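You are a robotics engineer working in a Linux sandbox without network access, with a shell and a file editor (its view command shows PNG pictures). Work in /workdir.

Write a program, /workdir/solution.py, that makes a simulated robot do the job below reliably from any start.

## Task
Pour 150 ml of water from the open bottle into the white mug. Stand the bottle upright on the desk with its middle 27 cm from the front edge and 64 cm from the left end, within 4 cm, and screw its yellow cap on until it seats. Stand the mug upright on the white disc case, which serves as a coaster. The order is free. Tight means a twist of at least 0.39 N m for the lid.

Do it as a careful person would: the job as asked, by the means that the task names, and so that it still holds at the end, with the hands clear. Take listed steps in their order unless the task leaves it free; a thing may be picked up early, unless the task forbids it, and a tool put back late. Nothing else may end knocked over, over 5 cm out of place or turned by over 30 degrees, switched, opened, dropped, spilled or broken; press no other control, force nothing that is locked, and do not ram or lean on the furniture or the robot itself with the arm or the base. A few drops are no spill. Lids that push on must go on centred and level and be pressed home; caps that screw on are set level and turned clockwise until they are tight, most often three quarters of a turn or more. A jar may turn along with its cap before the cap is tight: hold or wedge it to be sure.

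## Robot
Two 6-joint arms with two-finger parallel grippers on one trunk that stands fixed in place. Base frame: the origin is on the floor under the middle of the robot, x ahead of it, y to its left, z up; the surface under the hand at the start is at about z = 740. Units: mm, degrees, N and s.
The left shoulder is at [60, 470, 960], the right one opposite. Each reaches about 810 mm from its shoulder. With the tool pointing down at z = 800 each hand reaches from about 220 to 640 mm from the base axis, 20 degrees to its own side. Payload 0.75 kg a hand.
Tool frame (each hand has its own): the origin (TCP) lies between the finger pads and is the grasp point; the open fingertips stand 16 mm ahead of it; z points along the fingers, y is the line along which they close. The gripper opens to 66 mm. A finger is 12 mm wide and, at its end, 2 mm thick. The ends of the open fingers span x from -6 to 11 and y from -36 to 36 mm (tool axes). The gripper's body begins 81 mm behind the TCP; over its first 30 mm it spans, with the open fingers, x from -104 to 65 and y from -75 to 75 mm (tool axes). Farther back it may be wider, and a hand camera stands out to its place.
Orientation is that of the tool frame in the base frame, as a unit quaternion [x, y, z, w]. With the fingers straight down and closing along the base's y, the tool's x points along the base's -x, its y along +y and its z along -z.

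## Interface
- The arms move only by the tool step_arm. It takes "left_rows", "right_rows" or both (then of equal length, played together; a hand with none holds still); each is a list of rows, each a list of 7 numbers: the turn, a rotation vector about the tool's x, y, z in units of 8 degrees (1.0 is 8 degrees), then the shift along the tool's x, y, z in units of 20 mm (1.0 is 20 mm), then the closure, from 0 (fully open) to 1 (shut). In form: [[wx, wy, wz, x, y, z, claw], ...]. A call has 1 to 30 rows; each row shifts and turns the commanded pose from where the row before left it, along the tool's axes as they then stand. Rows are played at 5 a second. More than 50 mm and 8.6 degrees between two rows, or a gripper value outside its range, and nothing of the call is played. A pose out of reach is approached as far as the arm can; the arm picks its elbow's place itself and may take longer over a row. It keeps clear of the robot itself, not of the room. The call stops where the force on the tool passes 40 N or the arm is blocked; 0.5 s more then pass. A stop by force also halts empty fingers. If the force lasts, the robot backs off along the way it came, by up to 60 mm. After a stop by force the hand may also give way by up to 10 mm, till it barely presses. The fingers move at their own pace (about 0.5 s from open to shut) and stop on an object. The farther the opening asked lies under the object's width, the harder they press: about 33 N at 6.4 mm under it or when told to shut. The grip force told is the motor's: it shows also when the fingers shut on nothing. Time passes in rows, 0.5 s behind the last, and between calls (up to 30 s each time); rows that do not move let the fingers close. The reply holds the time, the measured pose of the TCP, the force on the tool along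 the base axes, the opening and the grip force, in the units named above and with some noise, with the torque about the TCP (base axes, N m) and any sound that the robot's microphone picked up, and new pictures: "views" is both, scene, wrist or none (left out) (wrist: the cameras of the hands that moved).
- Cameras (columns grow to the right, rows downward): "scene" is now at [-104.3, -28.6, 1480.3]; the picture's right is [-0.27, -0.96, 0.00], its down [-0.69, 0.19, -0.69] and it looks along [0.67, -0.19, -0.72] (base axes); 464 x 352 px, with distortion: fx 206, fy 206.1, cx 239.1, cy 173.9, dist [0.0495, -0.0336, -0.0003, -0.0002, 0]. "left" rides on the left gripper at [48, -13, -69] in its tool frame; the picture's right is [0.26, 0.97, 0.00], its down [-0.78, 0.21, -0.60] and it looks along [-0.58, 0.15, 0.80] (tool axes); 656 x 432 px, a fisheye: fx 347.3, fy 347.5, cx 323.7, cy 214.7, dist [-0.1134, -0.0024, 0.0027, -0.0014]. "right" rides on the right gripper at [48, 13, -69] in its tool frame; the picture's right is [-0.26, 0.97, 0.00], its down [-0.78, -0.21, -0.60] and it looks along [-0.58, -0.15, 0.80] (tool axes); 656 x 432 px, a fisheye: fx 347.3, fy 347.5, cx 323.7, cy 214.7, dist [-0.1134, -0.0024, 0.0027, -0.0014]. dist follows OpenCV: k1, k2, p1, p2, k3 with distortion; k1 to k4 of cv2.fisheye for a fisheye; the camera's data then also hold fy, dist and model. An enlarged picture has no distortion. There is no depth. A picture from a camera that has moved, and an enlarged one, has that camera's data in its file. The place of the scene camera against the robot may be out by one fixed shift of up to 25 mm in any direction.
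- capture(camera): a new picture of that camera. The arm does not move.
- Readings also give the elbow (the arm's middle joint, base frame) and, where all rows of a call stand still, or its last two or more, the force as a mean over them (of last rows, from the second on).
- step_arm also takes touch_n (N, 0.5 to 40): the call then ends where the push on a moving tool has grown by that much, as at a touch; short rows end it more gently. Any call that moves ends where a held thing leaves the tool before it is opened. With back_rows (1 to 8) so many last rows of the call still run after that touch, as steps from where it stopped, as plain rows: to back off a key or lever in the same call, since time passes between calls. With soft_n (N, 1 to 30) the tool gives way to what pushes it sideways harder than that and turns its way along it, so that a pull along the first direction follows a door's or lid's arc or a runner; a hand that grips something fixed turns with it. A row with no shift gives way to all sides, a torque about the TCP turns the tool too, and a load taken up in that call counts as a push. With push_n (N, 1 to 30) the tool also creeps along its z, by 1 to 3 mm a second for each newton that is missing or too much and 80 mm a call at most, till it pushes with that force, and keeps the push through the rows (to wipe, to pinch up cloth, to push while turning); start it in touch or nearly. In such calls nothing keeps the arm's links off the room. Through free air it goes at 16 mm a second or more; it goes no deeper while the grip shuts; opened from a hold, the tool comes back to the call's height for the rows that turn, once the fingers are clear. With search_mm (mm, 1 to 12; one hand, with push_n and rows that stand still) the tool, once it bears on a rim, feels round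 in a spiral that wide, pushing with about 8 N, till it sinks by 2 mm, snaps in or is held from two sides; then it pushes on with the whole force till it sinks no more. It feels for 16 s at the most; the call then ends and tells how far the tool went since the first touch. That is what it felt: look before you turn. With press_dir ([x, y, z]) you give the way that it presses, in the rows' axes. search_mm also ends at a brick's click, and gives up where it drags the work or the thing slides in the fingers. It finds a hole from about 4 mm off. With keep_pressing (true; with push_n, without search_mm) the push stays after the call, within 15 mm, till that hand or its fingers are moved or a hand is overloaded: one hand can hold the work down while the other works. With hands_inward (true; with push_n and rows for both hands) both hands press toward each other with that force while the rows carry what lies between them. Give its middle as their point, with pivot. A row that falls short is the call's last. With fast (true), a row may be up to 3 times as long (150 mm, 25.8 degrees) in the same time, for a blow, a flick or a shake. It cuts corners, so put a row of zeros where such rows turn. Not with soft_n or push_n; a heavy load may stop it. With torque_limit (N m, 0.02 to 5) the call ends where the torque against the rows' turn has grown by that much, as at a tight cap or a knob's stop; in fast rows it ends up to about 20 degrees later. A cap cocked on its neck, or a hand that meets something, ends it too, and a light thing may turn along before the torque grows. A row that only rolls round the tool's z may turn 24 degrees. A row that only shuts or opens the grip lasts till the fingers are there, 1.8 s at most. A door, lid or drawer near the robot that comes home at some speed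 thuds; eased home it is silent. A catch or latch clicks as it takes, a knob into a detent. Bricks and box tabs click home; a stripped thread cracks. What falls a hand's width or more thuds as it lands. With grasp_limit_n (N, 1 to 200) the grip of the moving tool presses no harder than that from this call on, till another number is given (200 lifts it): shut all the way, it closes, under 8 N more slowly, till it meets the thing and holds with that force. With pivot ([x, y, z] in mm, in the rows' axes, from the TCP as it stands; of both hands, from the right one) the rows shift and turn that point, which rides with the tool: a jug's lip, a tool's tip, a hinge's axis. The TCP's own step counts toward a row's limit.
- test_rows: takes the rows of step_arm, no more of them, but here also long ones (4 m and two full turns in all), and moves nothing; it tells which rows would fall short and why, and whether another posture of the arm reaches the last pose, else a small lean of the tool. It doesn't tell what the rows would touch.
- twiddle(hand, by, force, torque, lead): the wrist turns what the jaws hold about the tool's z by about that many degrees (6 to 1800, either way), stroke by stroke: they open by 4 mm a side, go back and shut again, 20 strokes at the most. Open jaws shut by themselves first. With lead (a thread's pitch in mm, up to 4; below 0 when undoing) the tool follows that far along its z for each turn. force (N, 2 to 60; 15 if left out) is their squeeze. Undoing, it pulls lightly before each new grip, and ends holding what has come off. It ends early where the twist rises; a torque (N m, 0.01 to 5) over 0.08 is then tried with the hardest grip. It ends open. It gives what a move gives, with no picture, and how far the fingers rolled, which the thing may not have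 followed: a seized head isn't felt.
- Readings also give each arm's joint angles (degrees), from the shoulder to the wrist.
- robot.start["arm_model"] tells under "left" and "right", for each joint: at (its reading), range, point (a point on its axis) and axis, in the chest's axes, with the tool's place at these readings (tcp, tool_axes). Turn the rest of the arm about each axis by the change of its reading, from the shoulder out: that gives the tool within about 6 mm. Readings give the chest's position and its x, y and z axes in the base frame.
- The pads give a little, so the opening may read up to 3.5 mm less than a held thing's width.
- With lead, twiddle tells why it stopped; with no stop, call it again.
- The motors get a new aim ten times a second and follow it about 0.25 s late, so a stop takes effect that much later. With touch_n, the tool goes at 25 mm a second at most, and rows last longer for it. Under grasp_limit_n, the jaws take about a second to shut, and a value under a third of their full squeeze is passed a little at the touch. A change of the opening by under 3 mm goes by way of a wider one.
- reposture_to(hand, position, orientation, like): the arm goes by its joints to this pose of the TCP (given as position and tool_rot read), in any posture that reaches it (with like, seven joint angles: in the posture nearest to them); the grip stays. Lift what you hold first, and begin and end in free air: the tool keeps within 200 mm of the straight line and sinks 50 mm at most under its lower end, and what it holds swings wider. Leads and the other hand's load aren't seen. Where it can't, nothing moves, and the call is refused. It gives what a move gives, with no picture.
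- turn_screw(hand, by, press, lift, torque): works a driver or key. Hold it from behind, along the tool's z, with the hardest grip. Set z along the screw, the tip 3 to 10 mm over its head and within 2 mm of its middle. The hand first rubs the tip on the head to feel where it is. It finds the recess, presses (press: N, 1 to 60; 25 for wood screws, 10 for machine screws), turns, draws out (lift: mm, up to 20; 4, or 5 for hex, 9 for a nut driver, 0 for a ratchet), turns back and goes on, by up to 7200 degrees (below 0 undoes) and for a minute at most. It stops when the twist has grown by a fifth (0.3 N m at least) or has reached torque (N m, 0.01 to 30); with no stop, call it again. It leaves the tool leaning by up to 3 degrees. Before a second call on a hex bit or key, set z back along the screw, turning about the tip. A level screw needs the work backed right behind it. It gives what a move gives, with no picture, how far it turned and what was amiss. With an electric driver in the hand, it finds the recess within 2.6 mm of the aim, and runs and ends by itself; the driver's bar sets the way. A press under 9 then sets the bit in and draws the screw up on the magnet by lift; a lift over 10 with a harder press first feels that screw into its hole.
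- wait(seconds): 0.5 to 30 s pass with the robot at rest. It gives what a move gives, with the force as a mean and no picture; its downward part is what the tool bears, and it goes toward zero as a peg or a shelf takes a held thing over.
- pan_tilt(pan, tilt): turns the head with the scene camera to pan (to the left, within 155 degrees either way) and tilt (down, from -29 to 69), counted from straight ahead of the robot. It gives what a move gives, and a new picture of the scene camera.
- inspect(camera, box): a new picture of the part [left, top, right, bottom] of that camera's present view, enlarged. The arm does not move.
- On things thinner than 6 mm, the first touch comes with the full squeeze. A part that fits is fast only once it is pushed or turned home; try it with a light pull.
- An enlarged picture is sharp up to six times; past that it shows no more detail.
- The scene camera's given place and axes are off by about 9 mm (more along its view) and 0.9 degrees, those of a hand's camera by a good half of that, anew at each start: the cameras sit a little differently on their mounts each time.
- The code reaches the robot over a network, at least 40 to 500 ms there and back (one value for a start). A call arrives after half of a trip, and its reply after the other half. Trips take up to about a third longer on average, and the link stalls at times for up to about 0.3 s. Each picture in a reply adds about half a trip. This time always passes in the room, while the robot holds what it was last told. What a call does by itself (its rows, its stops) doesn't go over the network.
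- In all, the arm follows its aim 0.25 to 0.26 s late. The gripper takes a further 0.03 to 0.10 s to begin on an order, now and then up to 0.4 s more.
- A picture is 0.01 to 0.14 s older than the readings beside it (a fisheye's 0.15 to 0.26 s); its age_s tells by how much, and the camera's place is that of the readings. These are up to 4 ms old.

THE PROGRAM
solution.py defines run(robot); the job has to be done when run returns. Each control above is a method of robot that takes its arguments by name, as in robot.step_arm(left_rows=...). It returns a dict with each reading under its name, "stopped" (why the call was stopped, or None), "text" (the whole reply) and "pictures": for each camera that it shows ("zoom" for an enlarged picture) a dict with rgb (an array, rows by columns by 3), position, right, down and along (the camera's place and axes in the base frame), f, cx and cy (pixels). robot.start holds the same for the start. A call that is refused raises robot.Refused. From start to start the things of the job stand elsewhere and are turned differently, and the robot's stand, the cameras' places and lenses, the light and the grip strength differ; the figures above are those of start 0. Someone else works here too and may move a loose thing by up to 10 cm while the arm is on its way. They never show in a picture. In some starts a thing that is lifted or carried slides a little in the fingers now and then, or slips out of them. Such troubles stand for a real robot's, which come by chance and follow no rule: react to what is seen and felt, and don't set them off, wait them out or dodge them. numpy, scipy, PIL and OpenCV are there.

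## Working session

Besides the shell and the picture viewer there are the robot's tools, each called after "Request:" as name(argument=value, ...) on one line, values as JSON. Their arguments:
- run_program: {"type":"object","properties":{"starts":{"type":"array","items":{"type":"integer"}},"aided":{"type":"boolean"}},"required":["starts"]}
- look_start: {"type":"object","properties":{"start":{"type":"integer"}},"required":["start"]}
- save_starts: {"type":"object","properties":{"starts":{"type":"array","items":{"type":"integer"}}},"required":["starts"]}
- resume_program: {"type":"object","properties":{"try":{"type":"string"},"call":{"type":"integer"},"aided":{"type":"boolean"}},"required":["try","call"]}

Start 0 reads:
time_s: 0.0
left_position: [286.9, 41.9, 1058.0]
left_tool_rot: [0.0, 1.0, 0.006, -0.003]
left_ft_force: [-0.5, 1.1, -0.5]
left_ft_torque: [-0.06, -0.04, 0.02]
left_width: 65.8
left_finger_force: 0.0
left_joint angles: [62.0, 28.0, 0.0, 50.3, 0.1, 102.5, 62.0]
left_elbow: [149.9, 299.2, 1197.6]
right_position: [324.3, -264.2, 1102.9]
right_tool_rot: [-0.001, 1.0, -0.003, -0.003]
right_ft_force: [-0.4, 0.3, -0.1]
right_ft_torque: [0.02, -0.05, 0.01]
right_width: 66.1
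right_finger_force: 0.0
right_joint angles: [37.9, -3.8, 0.0, 86.3, 0.1, 98.1, 37.8]
right_elbow: [91.0, -445.8, 1264.0]
chest position: [-0.2, -0.0, 960.0]
chest axes: [[1.0, 0.0, 0.0], [0.0, 1.0, 0.0], [0.0, 0.0, 1.0]]
head pan, tilt: [-15.5, 46.1]
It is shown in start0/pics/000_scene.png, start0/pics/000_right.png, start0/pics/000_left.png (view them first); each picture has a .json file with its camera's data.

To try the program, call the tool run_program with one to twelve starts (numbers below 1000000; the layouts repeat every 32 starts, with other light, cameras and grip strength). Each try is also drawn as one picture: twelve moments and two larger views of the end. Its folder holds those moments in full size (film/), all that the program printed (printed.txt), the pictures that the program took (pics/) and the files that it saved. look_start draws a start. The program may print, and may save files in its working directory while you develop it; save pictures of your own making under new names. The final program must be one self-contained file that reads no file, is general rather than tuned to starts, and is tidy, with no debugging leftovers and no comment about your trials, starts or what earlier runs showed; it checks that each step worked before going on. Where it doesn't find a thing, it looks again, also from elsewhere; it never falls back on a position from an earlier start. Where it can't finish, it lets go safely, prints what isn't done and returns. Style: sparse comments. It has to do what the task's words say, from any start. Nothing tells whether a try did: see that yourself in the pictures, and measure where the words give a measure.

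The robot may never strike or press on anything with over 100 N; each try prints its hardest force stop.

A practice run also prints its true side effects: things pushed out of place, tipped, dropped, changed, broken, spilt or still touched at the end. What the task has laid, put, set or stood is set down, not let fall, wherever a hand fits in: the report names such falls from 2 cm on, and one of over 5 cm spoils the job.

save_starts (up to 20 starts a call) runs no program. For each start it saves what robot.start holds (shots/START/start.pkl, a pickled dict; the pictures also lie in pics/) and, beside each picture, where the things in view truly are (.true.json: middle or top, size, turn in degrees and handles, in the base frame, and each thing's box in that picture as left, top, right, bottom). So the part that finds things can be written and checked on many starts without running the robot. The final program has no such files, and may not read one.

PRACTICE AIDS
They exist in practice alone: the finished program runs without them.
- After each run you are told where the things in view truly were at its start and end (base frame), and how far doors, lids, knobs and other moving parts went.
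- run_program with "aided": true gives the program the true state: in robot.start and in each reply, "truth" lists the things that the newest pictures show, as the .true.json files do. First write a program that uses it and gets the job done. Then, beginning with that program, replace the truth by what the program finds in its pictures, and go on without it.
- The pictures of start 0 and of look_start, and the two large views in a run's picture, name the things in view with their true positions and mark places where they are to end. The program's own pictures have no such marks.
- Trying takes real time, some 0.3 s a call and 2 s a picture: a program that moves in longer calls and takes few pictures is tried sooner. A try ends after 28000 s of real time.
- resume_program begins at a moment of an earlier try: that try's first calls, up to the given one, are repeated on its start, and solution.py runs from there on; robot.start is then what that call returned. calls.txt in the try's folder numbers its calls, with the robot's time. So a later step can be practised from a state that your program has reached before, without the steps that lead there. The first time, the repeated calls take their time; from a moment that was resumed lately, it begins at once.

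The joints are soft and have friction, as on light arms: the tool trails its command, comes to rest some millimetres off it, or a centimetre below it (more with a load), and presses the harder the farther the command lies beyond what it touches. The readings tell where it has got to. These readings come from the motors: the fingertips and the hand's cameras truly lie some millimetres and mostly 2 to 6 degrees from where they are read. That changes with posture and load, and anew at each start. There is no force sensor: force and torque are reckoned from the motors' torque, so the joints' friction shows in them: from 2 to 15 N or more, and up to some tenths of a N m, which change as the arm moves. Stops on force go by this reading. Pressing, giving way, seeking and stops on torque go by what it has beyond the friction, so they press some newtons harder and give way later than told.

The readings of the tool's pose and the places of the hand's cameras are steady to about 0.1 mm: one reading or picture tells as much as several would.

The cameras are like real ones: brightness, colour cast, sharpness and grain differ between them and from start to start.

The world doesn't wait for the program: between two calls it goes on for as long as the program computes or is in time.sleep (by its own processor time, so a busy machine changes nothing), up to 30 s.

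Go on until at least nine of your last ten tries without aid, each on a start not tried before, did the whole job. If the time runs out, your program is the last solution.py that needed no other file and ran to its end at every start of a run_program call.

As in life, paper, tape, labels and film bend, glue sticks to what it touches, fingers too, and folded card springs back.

```bash
cd /workdir; ls -laR . | head -50; nproc; free -g; python3 -c "import cv2, scipy, numpy; print(cv2.__version__, scipy.__version__, numpy.__version__)"; python3 --version; pip list 2>/dev/null
```

```text
.:
total 16
drwxr-xr-x  4 agent agent 4096 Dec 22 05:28 .
drwxr-xr-x 22 root  root  4096 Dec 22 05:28 ..
drwxr-xr-x  2 agent agent 4096 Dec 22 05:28 pics
drwxr-xr-x  3 agent agent 4096 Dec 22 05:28 start0

./pics:
total 8
drwxr-xr-x 2 agent agent 4096 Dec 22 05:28 .
drwxr-xr-x 4 agent agent 4096 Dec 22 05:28 ..

./start0:
total 12
drwxr-xr-x 3 agent agent 4096 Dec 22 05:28 .
drwxr-xr-x 4 agent agent 4096 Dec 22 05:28 ..
drwxr-xr-x 2 agent agent 4096 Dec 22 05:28 pics

./start0/pics:
total 884
drwxr-xr-x 2 agent agent   4096 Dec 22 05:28 .
drwxr-xr-x 3 agent agent   4096 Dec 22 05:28 ..
-rw-r--r-- 1 agent agent    272 Jan  1  1970 000_left.json
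-rw-r--r-- 1 agent agent 324059 Jan  1  1970 000_left.png
-rw-r--r-- 1 agent agent    277 Jan  1  1970 000_right.json
-rw-r--r-- 1 agent agent 338210 Jan  1  1970 000_right.png
-rw-r--r-- 1 agent agent    276 Jan  1  1970 000_scene.json
-rw-r--r-- 1 agent agent 216059 Jan  1  1970 000_scene.png
2
               total        used        free      shared  buff/cache   available
Mem:               3           0           3           0           0           3
Swap:              0           0           0
4.12.0 1.16.1 2.3.5
Python 3.13.15
```

View /workdir/start0/pics/000_scene.png

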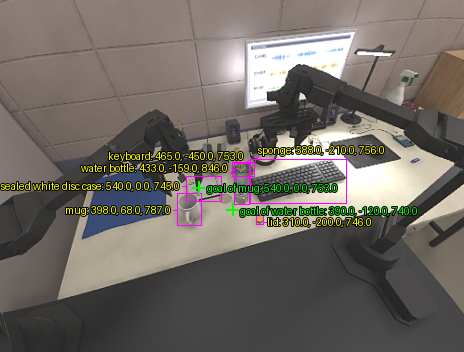

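View /workdir/start0/pics/000_right.png

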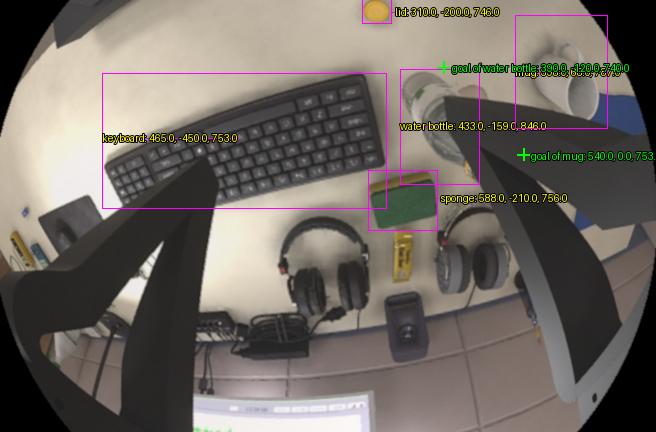

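View /workdir/start0/pics/000_left.png

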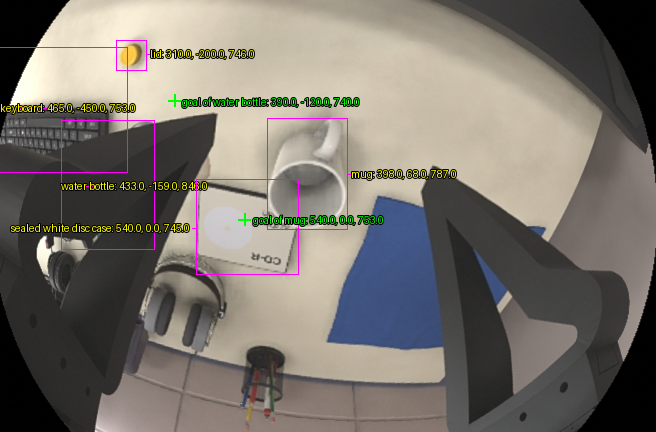

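Request:
save_starts(starts=[0,1,2,3,4,5,6,7,8,9,10,11,12,13,14,15,16,17,18,19])

```text
shots/0: start.pkl, pics/000_scene.true.json, pics/000_right.true.json, pics/000_left.true.json
shots/1: start.pkl, pics/000_scene.true.json, pics/000_right.true.json, pics/000_left.true.json
shots/2: start.pkl, pics/000_scene.true.json, pics/000_right.true.json, pics/000_left.true.json
shots/3: start.pkl, pics/000_scene.true.json, pics/000_right.true.json, pics/000_left.true.json
shots/4: start.pkl, pics/000_scene.true.json, pics/000_right.true.json, pics/000_left.true.json
shots/5: start.pkl, pics/000_scene.true.json, pics/000_right.true.json, pics/000_left.true.json
shots/6: start.pkl, pics/000_scene.true.json, pics/000_right.true.json, pics/000_left.true.json
shots/7: start.pkl, pics/000_scene.true.json, pics/000_right.true.json, pics/000_left.true.json
shots/8: start.pkl, pics/000_scene.true.json, pics/000_right.true.json, pics/000_left.true.json
shots/9: start.pkl, pics/000_scene.true.json, pics/000_right.true.json, pics/000_left.true.json
shots/10: start.pkl, pics/000_scene.true.json, pics/000_right.true.json, pics/000_left.true.json
shots/11: start.pkl, pics/000_scene.true.json, pics/000_right.true.json, pics/000_left.true.json
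shots/12: start.pkl, pics/000_scene.true.json, pics/000_right.true.json, pics/000_left.true.json
shots/13: start.pkl, pics/000_scene.true.json, pics/000_right.true.json, pics/000_left.true.json
shots/14: start.pkl, pics/000_scene.true.json, pics/000_right.true.json, pics/000_left.true.json
shots/15: start.pkl, pics/000_scene.true.json, pics/000_right.true.json, pics/000_left.true.json
shots/16: start.pkl, pics/000_scene.true.json, pics/000_right.true.json, pics/000_left.true.json
shots/17: start.pkl, pics/000_scene.true.json, pics/000_right.true.json, pics/000_left.true.json
shots/18: start.pkl, pics/000_scene.true.json, pics/000_right.true.json, pics/000_left.true.json
shots/19: start.pkl, pics/000_scene.true.json, pics/000_right.true.json, pics/000_left.true.json
```

```bash
cd /workdir; cat start0/pics/*.json
```

```text
{"position": [240.8, 29.1, 1127.7], "right": [-0.2542, 0.9671, 0.0128], "down": [0.7794, 0.197, 0.5947], "along": [0.5727, 0.1612, -0.8038], "f": 347.3, "cx": 323.7, "cy": 214.7, "fy": 347.5, "dist": [-0.1134, -0.0024, 0.0027, -0.0014], "model": "fisheye", "age_s": 0.192}{"position": [277.3, -251.5, 1171.6], "right": [0.2561, 0.9666, -0.0064], "down": [0.7794, -0.2025, 0.5929], "along": [0.5718, -0.1568, -0.8053], "f": 347.3, "cx": 323.7, "cy": 214.7, "fy": 347.5, "dist": [-0.1134, -0.0024, 0.0027, -0.0014], "model": "fisheye", "age_s": 0.234}{"position": [-104.3, -28.6, 1480.3], "right": [-0.2681, -0.9634, 0.0], "down": [-0.694, 0.1931, -0.6936], "along": [0.6682, -0.1859, -0.7204], "f": 206.0, "cx": 239.1, "cy": 173.9, "fy": 206.1, "dist": [0.0495, -0.0336, -0.0003, -0.0002, 0], "model": "radial", "age_s": 0.07}
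```

Request:
save_starts(starts=[20,21,22,23,24,25,26,27,28,29,30,31])

```text
shots/20: start.pkl, pics/000_scene.true.json, pics/000_right.true.json, pics/000_left.true.json
shots/21: start.pkl, pics/000_scene.true.json, pics/000_right.true.json, pics/000_left.true.json
shots/22: start.pkl, pics/000_scene.true.json, pics/000_right.true.json, pics/000_left.true.json
shots/23: start.pkl, pics/000_scene.true.json, pics/000_right.true.json, pics/000_left.true.json
shots/24: start.pkl, pics/000_scene.true.json, pics/000_right.true.json, pics/000_left.true.json
shots/25: start.pkl, pics/000_scene.true.json, pics/000_right.true.json, pics/000_left.true.json
shots/26: start.pkl, pics/000_scene.true.json, pics/000_right.true.json, pics/000_left.true.json
shots/27: start.pkl, pics/000_scene.true.json, pics/000_right.true.json, pics/000_left.true.json
shots/28: start.pkl, pics/000_scene.true.json, pics/000_right.true.json, pics/000_left.true.json
shots/29: start.pkl, pics/000_scene.true.json, pics/000_right.true.json, pics/000_left.true.json
shots/30: start.pkl, pics/000_scene.true.json, pics/000_right.true.json, pics/000_left.true.json
shots/31: start.pkl, pics/000_scene.true.json, pics/000_right.true.json, pics/000_left.true.json
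```

```bash
cd /workdir; ls shots/0 shots/0/pics; cat shots/0/pics/*.true.json; python3 -c "
import pickle
d=pickle.load(open('shots/0/start.pkl','rb'))
for k,v in d.items():
    if k=='pictures':
        for c,p in v.items(): print(c,{a:(b if a!='rgb' else b.shape) for a,b in p.items()})
    else: print(k,repr(v))
"
```

```text
shots/0:
pics
start.pkl

shots/0/pics:
000_left.json
000_left.png
000_left.true.json
000_right.json
000_right.png
000_right.true.json
000_scene.json
000_scene.png
000_scene.true.json
{"time_s": 0.0, "things": [{"name": "water bottle", "centre": [433.0, -159.0, 846.0], "size": [64.0, 64.0, 213.0], "yaw": 131.0, "tilt": 0, "foot_top_z": [740.0, 953.0], "box": [61, 120, 154, 249]}, {"name": "mug", "centre": [398.0, 68.0, 787.0], "size": [116.0, 78.0, 95.0], "yaw": 169.0, "tilt": 0, "foot_top_z": [740.0, 835.0], "handles": [[346.0, 79.0, 795.0]], "box": [267, 118, 347, 229]}, {"name": "left desk end", "top": [465.0, -105.0, 740.0], "size": [500.0, 166.0], "yaw": -90.0}, {"name": "sealed white disc case", "centre": [540.0, 0.0, 745.0], "size": [142.0, 125.0, 10.0], "yaw": -90.0, "tilt": 0, "foot_top_z": [740.0, 750.0], "box": [196, 179, 298, 274]}, {"name": "lid", "centre": [310.0, -200.0, 746.0], "size": [32.0, 32.0, 13.0], "yaw": -90.0, "tilt": 0, "foot_top_z": [740.0, 753.0], "box": [116, 40, 146, 70]}, {"name": "keyboard", "centre": [465.0, -450.0, 753.0], "size": [440.0, 135.0, 26.0], "yaw": -88.0, "tilt": 0, "foot_top_z": [740.0, 766.0], "box": [-10, 47, 127, 172]}, {"name": "sponge", "centre": [588.0, -210.0, 756.0], "corners": [[621.0, -253.0, 743.0], [615.0, -163.0, 743.0], [555.0, -167.0, 743.0], [561.0, -257.0, 757.0]], "top_z": 772.0}]}{"time_s": 0.0, "things": [{"name": "water bottle", "centre": [433.0, -159.0, 846.0], "size": [64.0, 64.0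, 213.0], "yaw": 131.0, "tilt": 0, "foot_top_z": [740.0, 953.0], "box": [400, 69, 479, 184]}, {"name": "mug", "centre": [398.0, 68.0, 787.0], "size": [116.0, 78.0, 95.0], "yaw": 169.0, "tilt": 0, "foot_top_z": [740.0, 835.0], "handles": [[346.0, 79.0, 795.0]], "box": [515, 15, 607, 128]}, {"name": "left desk end", "top": [465.0, -105.0, 740.0], "size": [500.0, 166.0], "yaw": -90.0}, {"name": "sealed white disc case", "centre": [540.0, 0.0, 745.0], "size": [142.0, 125.0, 10.0], "yaw": -90.0, "tilt": 0, "foot_top_z": [740.0, 750.0]}, {"name": "lid", "centre": [310.0, -200.0, 746.0], "size": [32.0, 32.0, 13.0], "yaw": -90.0, "tilt": 0, "foot_top_z": [740.0, 753.0], "box": [362, -2, 391, 23]}, {"name": "keyboard", "centre": [465.0, -450.0, 753.0], "size": [440.0, 135.0, 26.0], "yaw": -88.0, "tilt": 0, "foot_top_z": [740.0, 766.0], "box": [102, 73, 386, 208]}, {"name": "sponge", "centre": [588.0, -210.0, 756.0], "corners": [[621.0, -253.0, 743.0], [615.0, -163.0, 743.0], [555.0, -167.0, 743.0], [561.0, -257.0, 757.0]], "top_z": 772.0, "box": [368, 170, 437, 230]}]}{"time_s": 0.0, "things": [{"name": "water bottle", "centre": [433.0, -159.0, 846.0], "size": [64.0, 64.0, 213.0], "yaw": 131.0, "tilt": 0, "foot_top_z": [740.0, 953.0], "box": [234, 163, 249, 204]}, {"name": "mug", "centre": [398.0, 68.0, 787.0], "size": [116.0, 78.0, 95.0], "yaw": 169.0, "tilt": 0, "foot_top_z": [740.0, 835.0], "handles": [[346.0, 79.0, 795.0]], "box": [177, 193, 201, 225]}, {"name": "left desk end", "top": [465.0, -105.0, 740.0], "size": [500.0, 166.0], "yaw": -90.0}, {"name": "sealed white disc case", "centre": [540.0, 0.0, 745.0], "size": [142.0, 125.0, 10.0], "yaw": -90.0, "tilt": 0, "foot_top_z": [740.0, 750.0], "box": [186, 176, 221, 201]}, {"name": "lid", "centre": [310.0, -200.0, 746.0], "size":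 [32.0, 32.0, 13.0], "yaw": -90.0, "tilt": 0, "foot_top_z": [740.0, 753.0], "box": [256, 215, 263, 224]}, {"name": "keyboard", "centre": [465.0, -450.0, 753.0], "size": [440.0, 135.0, 26.0], "yaw": -88.0, "tilt": 0, "foot_top_z": [740.0, 766.0], "box": [250, 159, 346, 203]}, {"name": "sponge", "centre": [588.0, -210.0, 756.0], "corners": [[621.0, -253.0, 743.0], [615.0, -163.0, 743.0], [555.0, -167.0, 743.0], [561.0, -257.0, 757.0]], "top_z": 772.0, "box": [232, 162, 254, 176]}]}stopped None
text 'time_s: 0.0\nleft_position: [286.9, 41.9, 1058.0]\nleft_tool_rot: [0.0, 1.0, 0.006, -0.003]\nleft_ft_force: [-0.5, 1.1, -0.5]\nleft_ft_torque: [-0.06, -0.04, 0.02]\nleft_width: 65.8\nleft_finger_force: 0.0\nleft_joint angles: [62.0, 28.0, 0.0, 50.3, 0.1, 102.5, 62.0]\nleft_elbow: [149.9, 299.2, 1197.6]\nright_position: [324.3, -264.2, 1102.9]\nright_tool_rot: [-0.001, 1.0, -0.003, -0.003]\nright_ft_force: [-0.4, 0.3, -0.1]\nright_ft_torque: [0.02, -0.05, 0.01]\nright_width: 66.1\nright_finger_force: 0.0\nright_joint angles: [37.9, -3.8, 0.0, 86.3, 0.1, 98.1, 37.8]\nright_elbow: [91.0, -445.8, 1264.0]\nchest position: [-0.2, -0.0, 960.0]\nchest axes: [[1.0, 0.0, 0.0], [0.0, 1.0, 0.0], [0.0, 0.0, 1.0]]\nhead pan, tilt: [-15.5, 46.1]'
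time_s 0.0
left_position [286.9, 41.9, 1058.0]
left_tool_rot [0.0, 1.0, 0.006, -0.003]
left_ft_force [-0.5, 1.1, -0.5]
left_ft_torque [-0.06, -0.04, 0.02]
left_width 65.8
left_finger_force 0.0
left_joint angles [62.0, 28.0, 0.0, 50.3, 0.1, 102.5, 62.0]
left_elbow [149.9, 299.2, 1197.6]
right_position [324.3, -264.2, 1102.9]
right_tool_rot [-0.001, 1.0, -0.003, -0.003]
right_ft_force [-0.4, 0.3, -0.1]
right_ft_torque [0.02, -0.05, 0.01]
right_width 66.1
right_finger_force 0.0
right_joint angles [37.9, -3.8, 0.0, 86.3, 0.1, 98.1, 37.8]
right_elbow [91.0, -445.8, 1264.0]
chest position [-0.2, -0.0, 960.0]
chest axes [[1.0, 0.0, 0.0], [0.0, 1.0, 0.0], [0.0, 0.0, 1.0]]
head pan, tilt [-15.5, 46.1]
scene {'position': array([-104.3,  -28.6, 1480.3]), 'right': array([-0.2681, -0.9634,  0.    ]), 'down': array([-0.694 ,  0.1931, -0.6936]), 'along': array([ 0.6682, -0.1859, -0.7204]), 'f': 206.0, 'cx': 239.1, 'cy': 173.9, 'fy': 206.1, 'dist': array([ 0.0495, -0.0336, -0.0003, -0.0002,  0.    ]), 'model': 'radial', 'age_s': 0.07, 'rgb': (352, 464, 3)}
right {'position': array([ 277.3, -251.5, 1171.6]), 'right': array([ 0.2561,  0.9666, -0.0064]), 'down': array([ 0.7794, -0.2025,  0.5929]), 'along': array([ 0.5718, -0.1568, -0.8053]), 'f': 347.3, 'cx': 323.7, 'cy': 214.7, 'fy': 347.5, 'dist': array([-0.1134, -0.0024,  0.0027, -0.0014]), 'model': 'fisheye', 'age_s': 0.234, 'rgb': (432, 656, 3)}
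left {'position': array([ 240.8,   29.1, 1127.7]), 'right': array([-0.2542,  0.9671,  0.0128]), 'down': array([0.7794, 0.197 , 0.5947]), 'along': array([ 0.5727,  0.1612, -0.8038]), 'f': 347.3, 'cx': 323.7, 'cy': 214.7, 'fy': 347.5, 'dist': array([-0.1134, -0.0024,  0.0027, -0.0014]), 'model': 'fisheye', 'age_s': 0.192, 'rgb': (432, 656, 3)}
arm_model {'left': {'at': [62.04, 28.03, 0.0, 50.27, 0.08, 102.49, 61.97], 'range': [[-175.0, 175.0], [-104.0, 70.0], [0.0, 0.0], [2.0, 178.0], [-175.0, 175.0], [-105.0, 126.0], [-175.0, 175.0]], 'point': [[60.0, 470.0, -48.1], [60.0, 470.0, 0.0], [60.0, 470.0, 0.0], [150.7, 299.1, 236.8], [242.6, 126.1, 277.4], [288.5, 39.6, 297.7], [287.7, 40.8, 193.0]], 'axis': [[0.0, 0.0, -1.0], [0.8833, 0.4689, 0.0], [0.0, 0.0, 0.0], [0.8833, 0.4689, 0.0], [-0.4591, 0.8649, -0.2029], [0.8834, 0.4686, -0.0013], [0.0076, -0.0116, 0.9999]], 'slides': [False, False, False, False, False, False, False], 'tcp': [287.0, 41.9, 98.0], 'tool_axes': [[-1.0, 0.0006, 0.0068], [0.0007, 0.9999, 0.0116], [-0.0068, 0.0116, -0.9999]]}, 'right': {'at': [37.86, -3.82, 0.0, 86.29, 0.07, 98.09, 37.77], 'range': [[-175.0, 175.0], [-104.0, 70.0], [0.0, 0.0], [2.0, 178.0], [-175.0, 175.0], [-105.0, 126.0], [-175.0, 175.0]], 'point': [[60.0, -470.0, -48.0], [60.0, -470.0, 0.0], [60.0, -470.0, 0.0], [91.1, -445.8, 303.3], [247.7, -324.1, 329.5], [325.9, -263.3, 342.6], [325.1, -263.8, 237.9]], 'axis': [[0.0, 0.0, 1.0], [-0.6137, 0.7896, 0.0], [0.0, 0.0, 0.0], [-0.6137, 0.7896, 0.0], [0.7827, 0.6084, 0.1311], [-0.6138, 0.7895, 0.0013], [-0.0084, -0.005, -1.0]], 'slides': [False, False, False, False, False, False, False], 'tcp': [324.3, -264.3, 142.9], 'tool_axes': [[-1.0, -0.0009, 0.0077], [-0.001, 1.0, -0.005], [-0.0077, -0.005, -1.0]]}}
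```

```bash
cd /workdir; cat > summ.py <<'E'
import json,pickle,glob
for s in range(32):
    d=pickle.load(open(f'shots/{s}/start.pkl','rb'))
    T={}
    for c in ['scene','left','right']:
        for t in json.load(open(f'shots/{s}/pics/000_{c}.true.json'))['things']:
            T[t['name']]=t
    o=f'{s:2d} '
    for n in ['water bottle','mug','sealed white disc case','lid','keyboard','sponge']:
        t=T.get(n)
        if t: o+=f"{n[:3]} {[int(x) for x in t['centre']]} {t.get('yaw','')} | "
    o+=str(T['left desk end']['top'])+str(T['left desk end']['yaw'])
    print(o)
    print('     ',[T[n]['size'] for n in ['water bottle','mug','sealed white disc case','lid']], set(T)-set(['water bottle','mug','sealed white disc case','lid','keyboard','sponge','left desk end']), d['left_position'],d['right_position'],d['head pan, tilt'],d['chest position'], d['arm_model']['left']['point'][1], d['pictures']['scene']['position'])
E
python3 summ.py
```

```text
 0 wat [433, -159, 846] 131.0 | mug [398, 68, 787] 169.0 | sea [540, 0, 745] -90.0 | lid [310, -200, 746] -90.0 | key [465, -450, 753] -88.0 | spo [588, -210, 756]  | [465.0, -105.0, 740.0]-90.0
      [[64.0, 64.0, 213.0], [116.0, 78.0, 95.0], [142.0, 125.0, 10.0], [32.0, 32.0, 13.0]] set() [286.9, 41.9, 1058.0] [324.3, -264.2, 1102.9] [-15.5, 46.1] [-0.2, -0.0, 960.0] [60.0, 470.0, 0.0] [-104.3  -28.6 1480.3]
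 1 wat [455, -94, 846] -3.0 | mug [452, 26, 787] 88.0 | sea [590, -50, 745] -90.0 | lid [360, -250, 746] -90.0 | spo [638, -260, 756]  | [515.0, -155.0, 740.0]-90.0
      [[64.0, 64.0, 213.0], [116.0, 78.0, 95.0], [142.0, 125.0, 10.0], [32.0, 32.0, 13.0]] set() [278.4, 81.4, 1091.2] [347.0, -233.1, 1086.1] [3.1, 53.5] [0.1, 0.1, 960.0] [60.0, 470.0, 0.0] [-111.1    5.1 1467. ]
 2 wat [468, -143, 846] 125.0 | mug [366, 63, 787] 162.0 | sea [540, 0, 745] -90.0 | lid [310, -200, 746] -90.0 | [465.0, -105.0, 740.0]-90.0
      [[64.0, 64.0, 213.0], [116.0, 78.0, 95.0], [142.0, 125.0, 10.0], [32.0, 32.0, 13.0]] set() [283.4, 61.6, 1058.0] [287.6, -206.8, 1124.6] [-22.1, 46.0] [0.0, 0.0, 960.0] [60.0, 470.0, 0.0] [-108.   -40.1 1480.5]
 3 wat [548, -182, 846] 15.0 | mug [444, 21, 787] 166.0 | sea [590, -50, 745] -90.0 | lid [360, -250, 746] -90.0 | key [515, -500, 753] -88.0 | spo [638, -260, 756]  | [515.0, -155.0, 740.0]-90.0
      [[64.0, 64.0, 213.0], [116.0, 78.0, 95.0], [142.0, 125.0, 10.0], [32.0, 32.0, 13.0]] set() [287.9, 33.0, 1080.3] [387.8, -303.2, 1082.7] [-21.7, 55.3] [0.0, 0.0, 960.0] [60.0, 470.0, 0.0] [-120.2  -34.4 1464.2]
 4 wat [391, -63, 846] 32.0 | mug [376, 63, 787] -109.0 | sea [540, 0, 745] -90.0 | lid [310, -200, 746] -90.0 | key [465, -450, 753] -88.0 | spo [588, -210, 756]  | [465.0, -105.0, 740.0]-90.0
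      [[64.0, 64.0, 213.0], [116.0, 78.0, 95.0], [142.0, 125.0, 10.0], [32.0, 32.0, 13.0]] set() [276.9, 86.7, 1058.8] [309.1, -173.3, 1060.1] [-22.8, 47.3] [0.0, 0.1, 959.9] [60.0, 470.0, 0.0] [-110.1  -40.6 1478. ]
 5 wat [408, -1, 846] 90.0 | mug [375, 134, 787] -85.0 | sea [540, 50, 745] -90.0 | lid [310, -150, 746] -90.0 | spo [588, -160, 756]  | [465.0, -55.0, 740.0]-90.0
      [[64.0, 64.0, 213.0], [116.0, 78.0, 95.0], [142.0, 125.0, 10.0], [32.0, 32.0, 13.0]] set() [309.4, 172.5, 1059.1] [278.8, -80.5, 1058.8] [-1.1, 62.5] [-0.0, -0.1, 959.9] [60.0, 470.0, 0.0] [-125.8   -1.5 1453.3]
 6 wat [394, 19, 846] 153.0 | mug [394, 136, 787] 95.0 | sea [540, 50, 745] -90.0 | lid [310, -150, 746] -90.0 | key [465, -400, 753] -88.0 | spo [588, -160, 756]  | [465.0, -55.0, 740.0]-90.0
      [[64.0, 64.0, 213.0], [116.0, 78.0, 95.0], [142.0, 125.0, 10.0], [32.0, 32.0, 13.0]] set() [304.7, 181.7, 1087.3] [323.4, -143.9, 1058.9] [3.4, 61.4] [0.1, 0.2, 960.1] [60.0, 470.0, 0.0] [-124.     4.9 1454.7]
 7 wat [454, -103, 846] -57.0 | mug [388, 96, 787] 177.0 | sea [540, 50, 745] -90.0 | lid [310, -150, 746] -90.0 | key [465, -400, 753] -88.0 | spo [588, -160, 756]  | [465.0, -55.0, 740.0]-90.0
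      [[64.0, 64.0, 213.0], [116.0, 78.0, 95.0], [142.0, 125.0, 10.0], [32.0, 32.0, 13.0]] set() [327.6, 135.0, 1058.7] [320.0, -152.1, 1059.3] [-2.3, 57.3] [-0.2, 0.1, 960.1] [60.0, 470.0, 0.0] [-117.    -3.7 1461. ]
 8 wat [403, -174, 846] -180.0 | mug [400, 60, 787] -108.0 | sea [540, 0, 745] -90.0 | lid [310, -200, 746] -90.0 | key [465, -450, 753] -88.0 | spo [588, -210, 756]  | [465.0, -105.0, 740.0]-90.0
      [[64.0, 64.0, 213.0], [116.0, 78.0, 95.0], [142.0, 125.0, 10.0], [32.0, 32.0, 13.0]] {'black headphones'} [286.3, 48.4, 1057.3] [382.1, -253.8, 1059.5] [-15.5, 43.7] [-0.3, -0.1, 960.1] [60.0, 470.0, 0.0] [-101.5  -29.3 1484.7]
 9 wat [389, -94, 846] 139.0 | mug [392, 33, 787] 180.0 | sea [540, -50, 745] -90.0 | lid [310, -250, 746] -90.0 | [465.0, -155.0, 740.0]-90.0
      [[64.0, 64.0, 213.0], [116.0, 78.0, 95.0], [142.0, 125.0, 10.0], [32.0, 32.0, 13.0]] set() [284.9, 55.7, 1058.6] [303.8, -181.8, 1112.9] [0.2, 50.7] [0.1, -0.0, 960.0] [60.0, 470.0, 0.0] [-1.067e+02  3.000e-01  1.472e+03]
10 wat [404, 18, 846] 87.0 | mug [399, 146, 787] -82.0 | sea [540, 50, 745] -90.0 | lid [310, -150, 746] -90.0 | key [465, -400, 753] -88.0 | spo [588, -160, 756]  | [465.0, -55.0, 740.0]-90.0
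      [[64.0, 64.0, 213.0], [116.0, 78.0, 95.0], [142.0, 125.0, 10.0], [32.0, 32.0, 13.0]] set() [313.4, 165.0, 1102.1] [323.3, -143.9, 1059.1] [4.3, 52.4] [0.0, -0.1, 959.9] [60.0, 470.0, 0.0] [-109.5    7.4 1469.1]
11 wat [450, -131, 846] 50.0 | mug [373, 52, 787] -142.0 | sea [540, 0, 745] -90.0 | lid [310, -200, 746] -90.0 | key [465, -450, 753] -88.0 | spo [588, -210, 756]  | [465.0, -105.0, 740.0]-90.0
      [[64.0, 64.0, 213.0], [116.0, 78.0, 95.0], [142.0, 125.0, 10.0], [32.0, 32.0, 13.0]] set() [275.5, 90.0, 1058.7] [342.8, -240.1, 1060.3] [-20.3, 51.3] [0.1, 0.1, 959.8] [60.0, 470.0, 0.0] [-113.8  -34.5 1470.8]
12 wat [404, -54, 846] -55.0 | mug [381, 71, 787] -67.0 | sea [540, 0, 745] -90.0 | lid [310, -200, 746] -90.0 | spo [588, -210, 756]  | [465.0, -105.0, 740.0]-90.0
      [[64.0, 64.0, 213.0], [116.0, 78.0, 95.0], [142.0, 125.0, 10.0], [32.0, 32.0, 13.0]] set() [283.6, 63.4, 1098.0] [323.4, -143.3, 1058.9] [-19.1, 52.3] [0.1, -0.0, 959.9] [60.0, 470.0, 0.0] [-114.4  -32.  1469.2]
13 wat [420, -29, 846] 150.0 | mug [404, 76, 787] -178.0 | sea [540, 0, 745] -90.0 | lid [310, -200, 746] -90.0 | spo [588, -210, 756]  | [465.0, -105.0, 740.0]-90.0
      [[64.0, 64.0, 213.0], [116.0, 78.0, 95.0], [142.0, 125.0, 10.0], [32.0, 32.0, 13.0]] set() [269.9, 107.0, 1110.6] [300.4, -187.7, 1096.3] [-23.4, 49.7] [-0.1, 0.0, 960.0] [60.0, 470.0, 0.0] [-113.7  -40.4 1473.7]
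14 wat [406, -84, 846] -22.0 | mug [414, 33, 787] -95.0 | sea [540, -50, 745] -90.0 | lid [310, -250, 746] -90.0 | [465.0, -155.0, 740.0]-90.0
      [[64.0, 64.0, 213.0], [116.0, 78.0, 95.0], [142.0, 125.0, 10.0], [32.0, 32.0, 13.0]] set() [278.4, 80.6, 1058.5] [301.6, -186.2, 1129.8] [0.3, 59.1] [-0.1, -0.2, 959.9] [60.0, 470.0, 0.0] [-1.1990e+02  4.0000e-01  1.4583e+03]Traceback (most recent call last):
  File "/workdir/summ.py", line 12, in <module>
    o+=str(T['left desk end']['top'])+str(T['left desk end']['yaw'])
           ~^^^^^^^^^^^^^^^^^
KeyError: 'left desk end'
```

```bash
cd /workdir; cat > summ.py <<'E'
import json,pickle,glob
import numpy as np
for s in range(32):
    d=pickle.load(open(f'shots/{s}/start.pkl','rb'))
    T={}
    for c in ['scene','left','right']:
        for t in json.load(open(f'shots/{s}/pics/000_{c}.true.json'))['things']:
            T[t['name']]=t
    o=f'{s:2d} '
    off=np.array(T['sealed white disc case']['centre'])-[540,0,745]
    o+=f'off {off[:2]} '
    for n in ['water bottle','mug','lid']:
        t=T.get(n)
        if t: o+=f"{n[:3]} {[int(x) for x in t['centre']-off][:2]} {t.get('yaw','')} | "
    m=T['mug']; a=np.radians(m['yaw']); c=np.array(m['centre'][:2])-19*np.array([np.cos(a),np.sin(a)])
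    o+=f" body {(c-off[:2]).round()} dist {np.linalg.norm(c-T['water bottle']['centre'][:2]):.0f} case {T['sealed white disc case']['yaw']}"
    print(o,set(T)-set(['water bottle','mug','sealed white disc case','lid','keyboard','sponge','left desk end']), round(d['pictures']['scene']['f']), round(d['pictures']['left']['f']))
E
python3 summ.py
python3 - <<'E'
from PIL import Image
for k in range(2):
    im=Image.new('RGB',(464*4,352*4))
    for i in range(16):
        im.paste(Image.open(f'/workdir/shots/{i+16*k}/pics/000_scene.png'),(464*(i%4),352*(i//4)))
    im.save(f'/workdir/pics/m_scene{k}.png')
E
```

```text
 0 off [0. 0.] wat [433, -159] 131.0 | mug [398, 68] 169.0 | lid [310, -200] -90.0 |  body [417.  64.] dist 224 case -90.0 set() 206 347
 1 off [ 50. -50.] wat [405, -44] -3.0 | mug [402, 76] 88.0 | lid [310, -200] -90.0 |  body [401.  57.] dist 101 case -90.0 set() 213 347
 2 off [0. 0.] wat [468, -143] 125.0 | mug [366, 63] 162.0 | lid [310, -200] -90.0 |  body [384.  57.] dist 217 case -90.0 set() 219 347
 3 off [ 50. -50.] wat [498, -132] 15.0 | mug [394, 71] 166.0 | lid [310, -200] -90.0 |  body [412.  66.] dist 216 case -90.0 set() 207 347
 4 off [0. 0.] wat [391, -63] 32.0 | mug [376, 63] -109.0 | lid [310, -200] -90.0 |  body [382.  81.] dist 144 case -90.0 set() 221 347
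 5 off [ 0. 50.] wat [408, -51] 90.0 | mug [375, 84] -85.0 | lid [310, -200] -90.0 |  body [373. 103.] dist 158 case -90.0 set() 210 347
 6 off [ 0. 50.] wat [394, -31] 153.0 | mug [394, 86] 95.0 | lid [310, -200] -90.0 |  body [396.  67.] dist 98 case -90.0 set() 216 347
 7 off [ 0. 50.] wat [454, -153] -57.0 | mug [388, 46] 177.0 | lid [310, -200] -90.0 |  body [407.  45.] dist 204 case -90.0 set() 224 347
 8 off [0. 0.] wat [403, -174] -180.0 | mug [400, 60] -108.0 | lid [310, -200] -90.0 |  body [406.  78.] dist 252 case -90.0 {'black headphones'} 218 347
 9 off [  0. -50.] wat [389, -44] 139.0 | mug [392, 83] 180.0 | lid [310, -200] -90.0 |  body [411.  83.] dist 129 case -90.0 set() 244 347
10 off [ 0. 50.] wat [404, -32] 87.0 | mug [399, 96] -82.0 | lid [310, -200] -90.0 |  body [396. 115.] dist 147 case -90.0 set() 220 347
11 off [0. 0.] wat [450, -131] 50.0 | mug [373, 52] -142.0 | lid [310, -200] -90.0 |  body [388.  64.] dist 204 case -90.0 set() 232 347
12 off [0. 0.] wat [404, -54] -55.0 | mug [381, 71] -67.0 | lid [310, -200] -90.0 |  body [374.  88.] dist 146 case -90.0 set() 242 347
13 off [0. 0.] wat [420, -29] 150.0 | mug [404, 76] -178.0 | lid [310, -200] -90.0 |  body [423.  77.] dist 106 case -90.0 set() 220 347
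14 off [  0. -50.] wat [406, -34] -22.0 | mug [414, 83] -95.0 | lid [310, -200] -90.0 |  body [416. 102.] dist 136 case -90.0 set() 223 347
15 off [0. 0.] wat [448, -121] 95.0 | mug [366, 98] 175.0 | lid [310, -200] -90.0 |  body [385.  96.] dist 226 case -90.0 set() 229 347
16 off [0. 0.] wat [464, -158] 46.0 | mug [384, 104] -17.0 | lid [310, -200] -90.0 |  body [366. 110.] dist 285 case -90.0 set() 205 347
17 off [0. 0.] wat [411, -39] 111.0 | mug [401, 102] -2.0 | lid [310, -200] -90.0 |  body [382. 103.] dist 145 case -90.0 set() 232 347
18 off [0. 0.] wat [430, -170] -60.0 | mug [393, 30] 176.0 | lid [310, -200] -90.0 |  body [412.  29.] dist 199 case -90.0 {'black headphones', 'snack bar'} 237 347
19 off [0. 0.] wat [387, -59] -74.0 | mug [378, 87] 142.0 | lid [310, -200] -90.0 |  body [393.  75.] dist 134 case -90.0 set() 242 347
20 off [ 0. 50.] wat [453, -149] -79.0 | mug [386, 81] 151.0 | lid [310, -200] -90.0 |  body [403.  72.] dist 226 case -90.0 set() 239 347
21 off [  0. -50.] wat [387, -30] -120.0 | mug [368, 70] 179.0 | lid [310, -200] -90.0 |  body [387.  70.] dist 100 case -90.0 set() 221 347
22 off [0. 0.] wat [447, -133] 79.0 | mug [403, 20] 116.0 | lid [310, -200] -90.0 |  body [411.   3.] dist 141 case -90.0 set() 211 347
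23 off [0. 0.] wat [490, -133] 83.0 | mug [389, 89] -159.0 | lid [310, -200] -90.0 |  body [407.  96.] dist 243 case -90.0 set() 245 347
24 off [0. 0.] wat [415, -47] 134.0 | mug [425, 87] -90.0 | lid [310, -200] -90.0 |  body [425. 106.] dist 153 case -90.0 set() 233 347
25 off [  0. -50.] wat [458, -133] 52.0 | mug [394, 63] -31.0 | lid [310, -200] -90.0 |  body [378.  73.] dist 221 case -90.0 {'black headphones'} 216 347
26 off [  0. -50.] wat [451, -132] 133.0 | mug [396, 55] 6.0 | lid [310, -200] -90.0 |  body [377.  53.] dist 199 case -90.0 set() 235 347
27 off [ 50. -50.] wat [411, -37] -56.0 | mug [425, 87] -90.0 | lid [310, -200] -90.0 |  body [425. 106.] dist 144 case -90.0 set() 213 347
28 off [  0. -50.] wat [427, -73] -95.0 | mug [376, 65] -163.0 | lid [310, -200] -90.0 |  body [394.  71.] dist 147 case -90.0 set() 211 347
29 off [ 0. 50.] wat [497, -143] 21.0 | mug [391, 30] -66.0 | lid [310, -200] -90.0 |  body [383.  47.] dist 222 case -90.0 set() 212 347
30 off [0. 0.] wat [419, -46] 26.0 | mug [398, 86] -77.0 | lid [310, -200] -90.0 |  body [394. 105.] dist 153 case -90.0 set() 205 347
31 off [  0. -50.] wat [404, -45] 90.0 | mug [363, 59] -154.0 | lid [310, -200] -90.0 |  body [380.  67.] dist 115 case -90.0 set() 218 347
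```

View /workdir/pics/m_scene0.png

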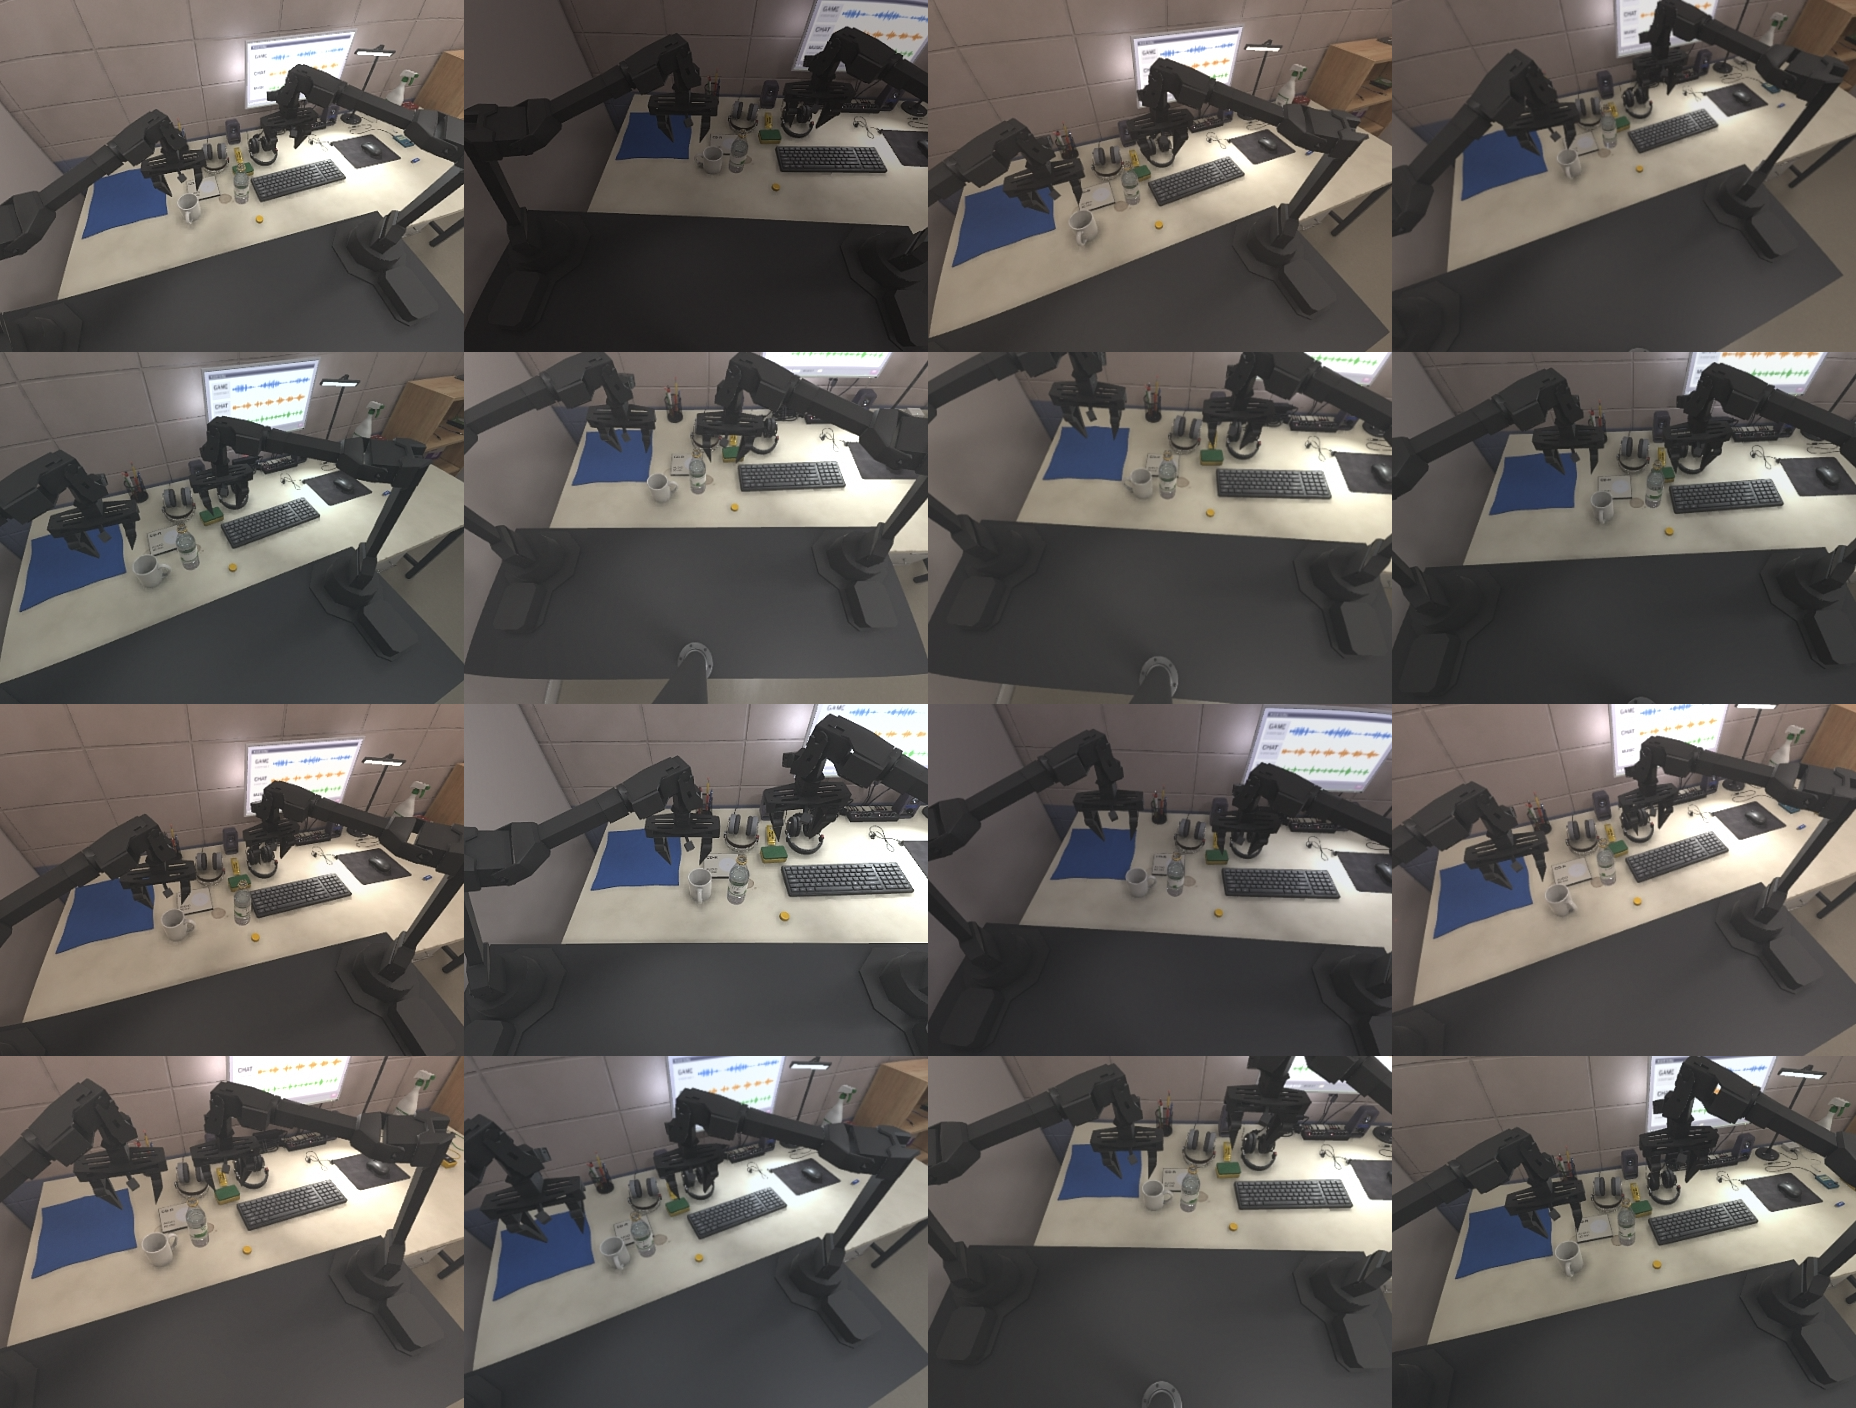

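```bash
cd /workdir; cat > solution.py <<'E'
import numpy as np
def run(robot):
    print([m for m in dir(robot) if not m.startswith('_')])
    print(robot.start['truth'])
    r=robot.inspect(camera='scene',box=[215,155,275,215]); print(r['text']); print({k:v for k,v in r['pictures']['zoom'].items() if k!='rgb'}, r['pictures']['zoom']['rgb'].shape)
    r=robot.inspect(camera='scene',box=[160,170,230,230])
    r=robot.inspect(camera='scene',box=[150,140,310,260])
    r=robot.inspect(camera='left',box=[100,30,160,80])
    r=robot.inspect(camera='left',box=[180,100,380,290])
    r=robot.inspect(camera='right',box=[380,50,520,200])
    r=robot.pan_tilt(pan=-50,tilt=50); print(r['text'])
    r=robot.pan_tilt(pan=40,tilt=55)
    r=robot.inspect(camera='scene',box=[0,0,464,352])
    r=robot.wait(seconds=1); print(r)
E
```

```text
(no output)
```

Request:
run_program(starts=[0], aided=true)

```text
start 0: the program ran to its end; ended at 6 s after 10 calls; force stops 0; side effects: none; picture: runs/003_start0/film.png
truly, at the start (base frame, mm): water bottle middle [433.0, -159.0, 846.0], turned 131.0 degrees; mug middle [398.0, 68.0, 787.0], turned 169.0 degrees; left desk end top [465.0, -105.0, 740.0], turned -90.0 degrees; sealed white disc case middle [540.0, 0.0, 745.0], turned -90.0 degrees; lid middle [310.0, -200.0, 746.0], turned -90.0 degrees; keyboard middle [465.0, -450.0, 753.0], turned -88.0 degrees; sponge middle [588.0, -210.0, 756.0]
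truly, at the end (base frame, mm): water bottle middle [433.0, -159.0, 846.0], turned 131.0 degrees; mug middle [398.0, 68.0, 787.0], turned 169.0 degrees; left desk end top [465.0, -105.0, 740.0], turned -90.0 degrees; sealed white disc case middle [540.0, 0.0, 745.0], turned -90.0 degrees; lid middle [310.0, -200.0, 746.0], turned -90.0 degrees; keyboard middle [465.0, -450.0, 753.0], turned -88.0 degrees; sponge middle [588.0, -210.0, 756.0]
finger_force: 0.1\nleft_joint angles: [62.1, 28.0, 0.0, 50.3, 0.1, 102.5, 62.0]\nleft_elbow: [149.9, 299.2, 1197.6]\nright_position: [324.2, -264.0, 1102.8]\nright_tool_rot: [-0.001, 1.0, -0.002, -0.004]\nright_ft_force: [1.1, -0.3, -1.8]\nright_mean force: [0.76, -0.64, -0.88]\nright_ft_torque: [0.18, -0.06, 0.08]\nright_width: 66.1\nright_finger_force: 0.0\nright_joint angles: [37.9, -3.8, 0.0, 86.3, 0.1, 98.1, 37.8]\nright_elbow: [91.0, -445.8, 1264.0]\nchest position: [-0.2, -0.0, 960.0]\nchest axes: [[1.0, 0.0, 0.0], [0.0, 1.0, 0.0], [0.0, 0.0, 1.0]]\nhead pan, tilt: [39.9, 55.0]', 'time_s': 6.3, 'left_position': [286.8, 41.9, 1057.9], 'left_tool_rot': [0.001, 1.0, 0.006, -0.003], 'left_ft_force': [1.2, -0.1, 0.1], 'left_mean force': [0.46, -0.32, -0.34], 'left_ft_torque': [-0.02, 0.04, -0.02], 'left_width': 65.8, 'left_finger_force': 0.1, 'left_joint angles': [62.1, 28.0, 0.0, 50.3, 0.1, 102.5, 62.0], 'left_elbow': [149.9, 299.2, 1197.6], 'right_position': [324.2, -264.0, 1102.8], 'right_tool_rot': [-0.001, 1.0, -0.002, -0.004], 'right_ft_force': [1.1, -0.3, -1.8], 'right_mean force': [0.76, -0.64, -0.88], 'right_ft_torque': [0.18, -0.06, 0.08], 'right_width': 66.1, 'right_finger_force': 0.0, 'right_joint angles': [37.9, -3.8, 0.0, 86.3, 0.1, 98.1, 37.8], 'right_elbow': [91.0, -445.8, 1264.0], 'chest position': [-0.2, -0.0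, 960.0], 'chest axes': [[1.0, 0.0, 0.0], [0.0, 1.0, 0.0], [0.0, 0.0, 1.0]], 'head pan, tilt': [39.9, 55.0], 'truth': [{'name': 'water bottle', 'centre': [433.0, -159.0, 846.0], 'size': [64.0, 64.0, 213.0], 'yaw': 131.0, 'tilt': 0, 'foot_top_z': [740.0, 953.0]}, {'name': 'mug', 'centre': [398.0, 68.0, 787.0], 'size': [116.0, 78.0, 95.0], 'yaw': 169.0, 'tilt': 0, 'foot_top_z': [740.0, 835.0], 'handles': [[346.0, 79.0, 795.0]]}, {'name': 'left desk end', 'top': [465.0, -105.0, 740.0], 'size': [500.0, 166.0], 'yaw': -90.0}, {'name': 'sealed white disc case', 'centre': [540.0, 0.0, 745.0], 'size': [142.0, 125.0, 10.0], 'yaw': -90.0, 'tilt': 0, 'foot_top_z': [740.0, 750.0]}, {'name': 'lid', 'centre': [310.0, -200.0, 746.0], 'size': [32.0, 32.0, 13.0], 'yaw': -90.0, 'tilt': 0, 'foot_top_z': [740.0, 753.0]}, {'name': 'keyboard', 'centre': [465.0, -450.0, 753.0], 'size': [440.0, 135.0, 26.0], 'yaw': -88.0, 'tilt': 0, 'foot_top_z': [740.0, 766.0]}, {'name': 'sponge', 'centre': [588.0, -210.0, 756.0], 'corners': [[621.0, -253.0, 743.0], [615.0, -163.0, 743.0], [555.0, -167.0, 743.0], [561.0, -257.0, 757.0]], 'top_z': 772.0}], 'pictures': {}}
```

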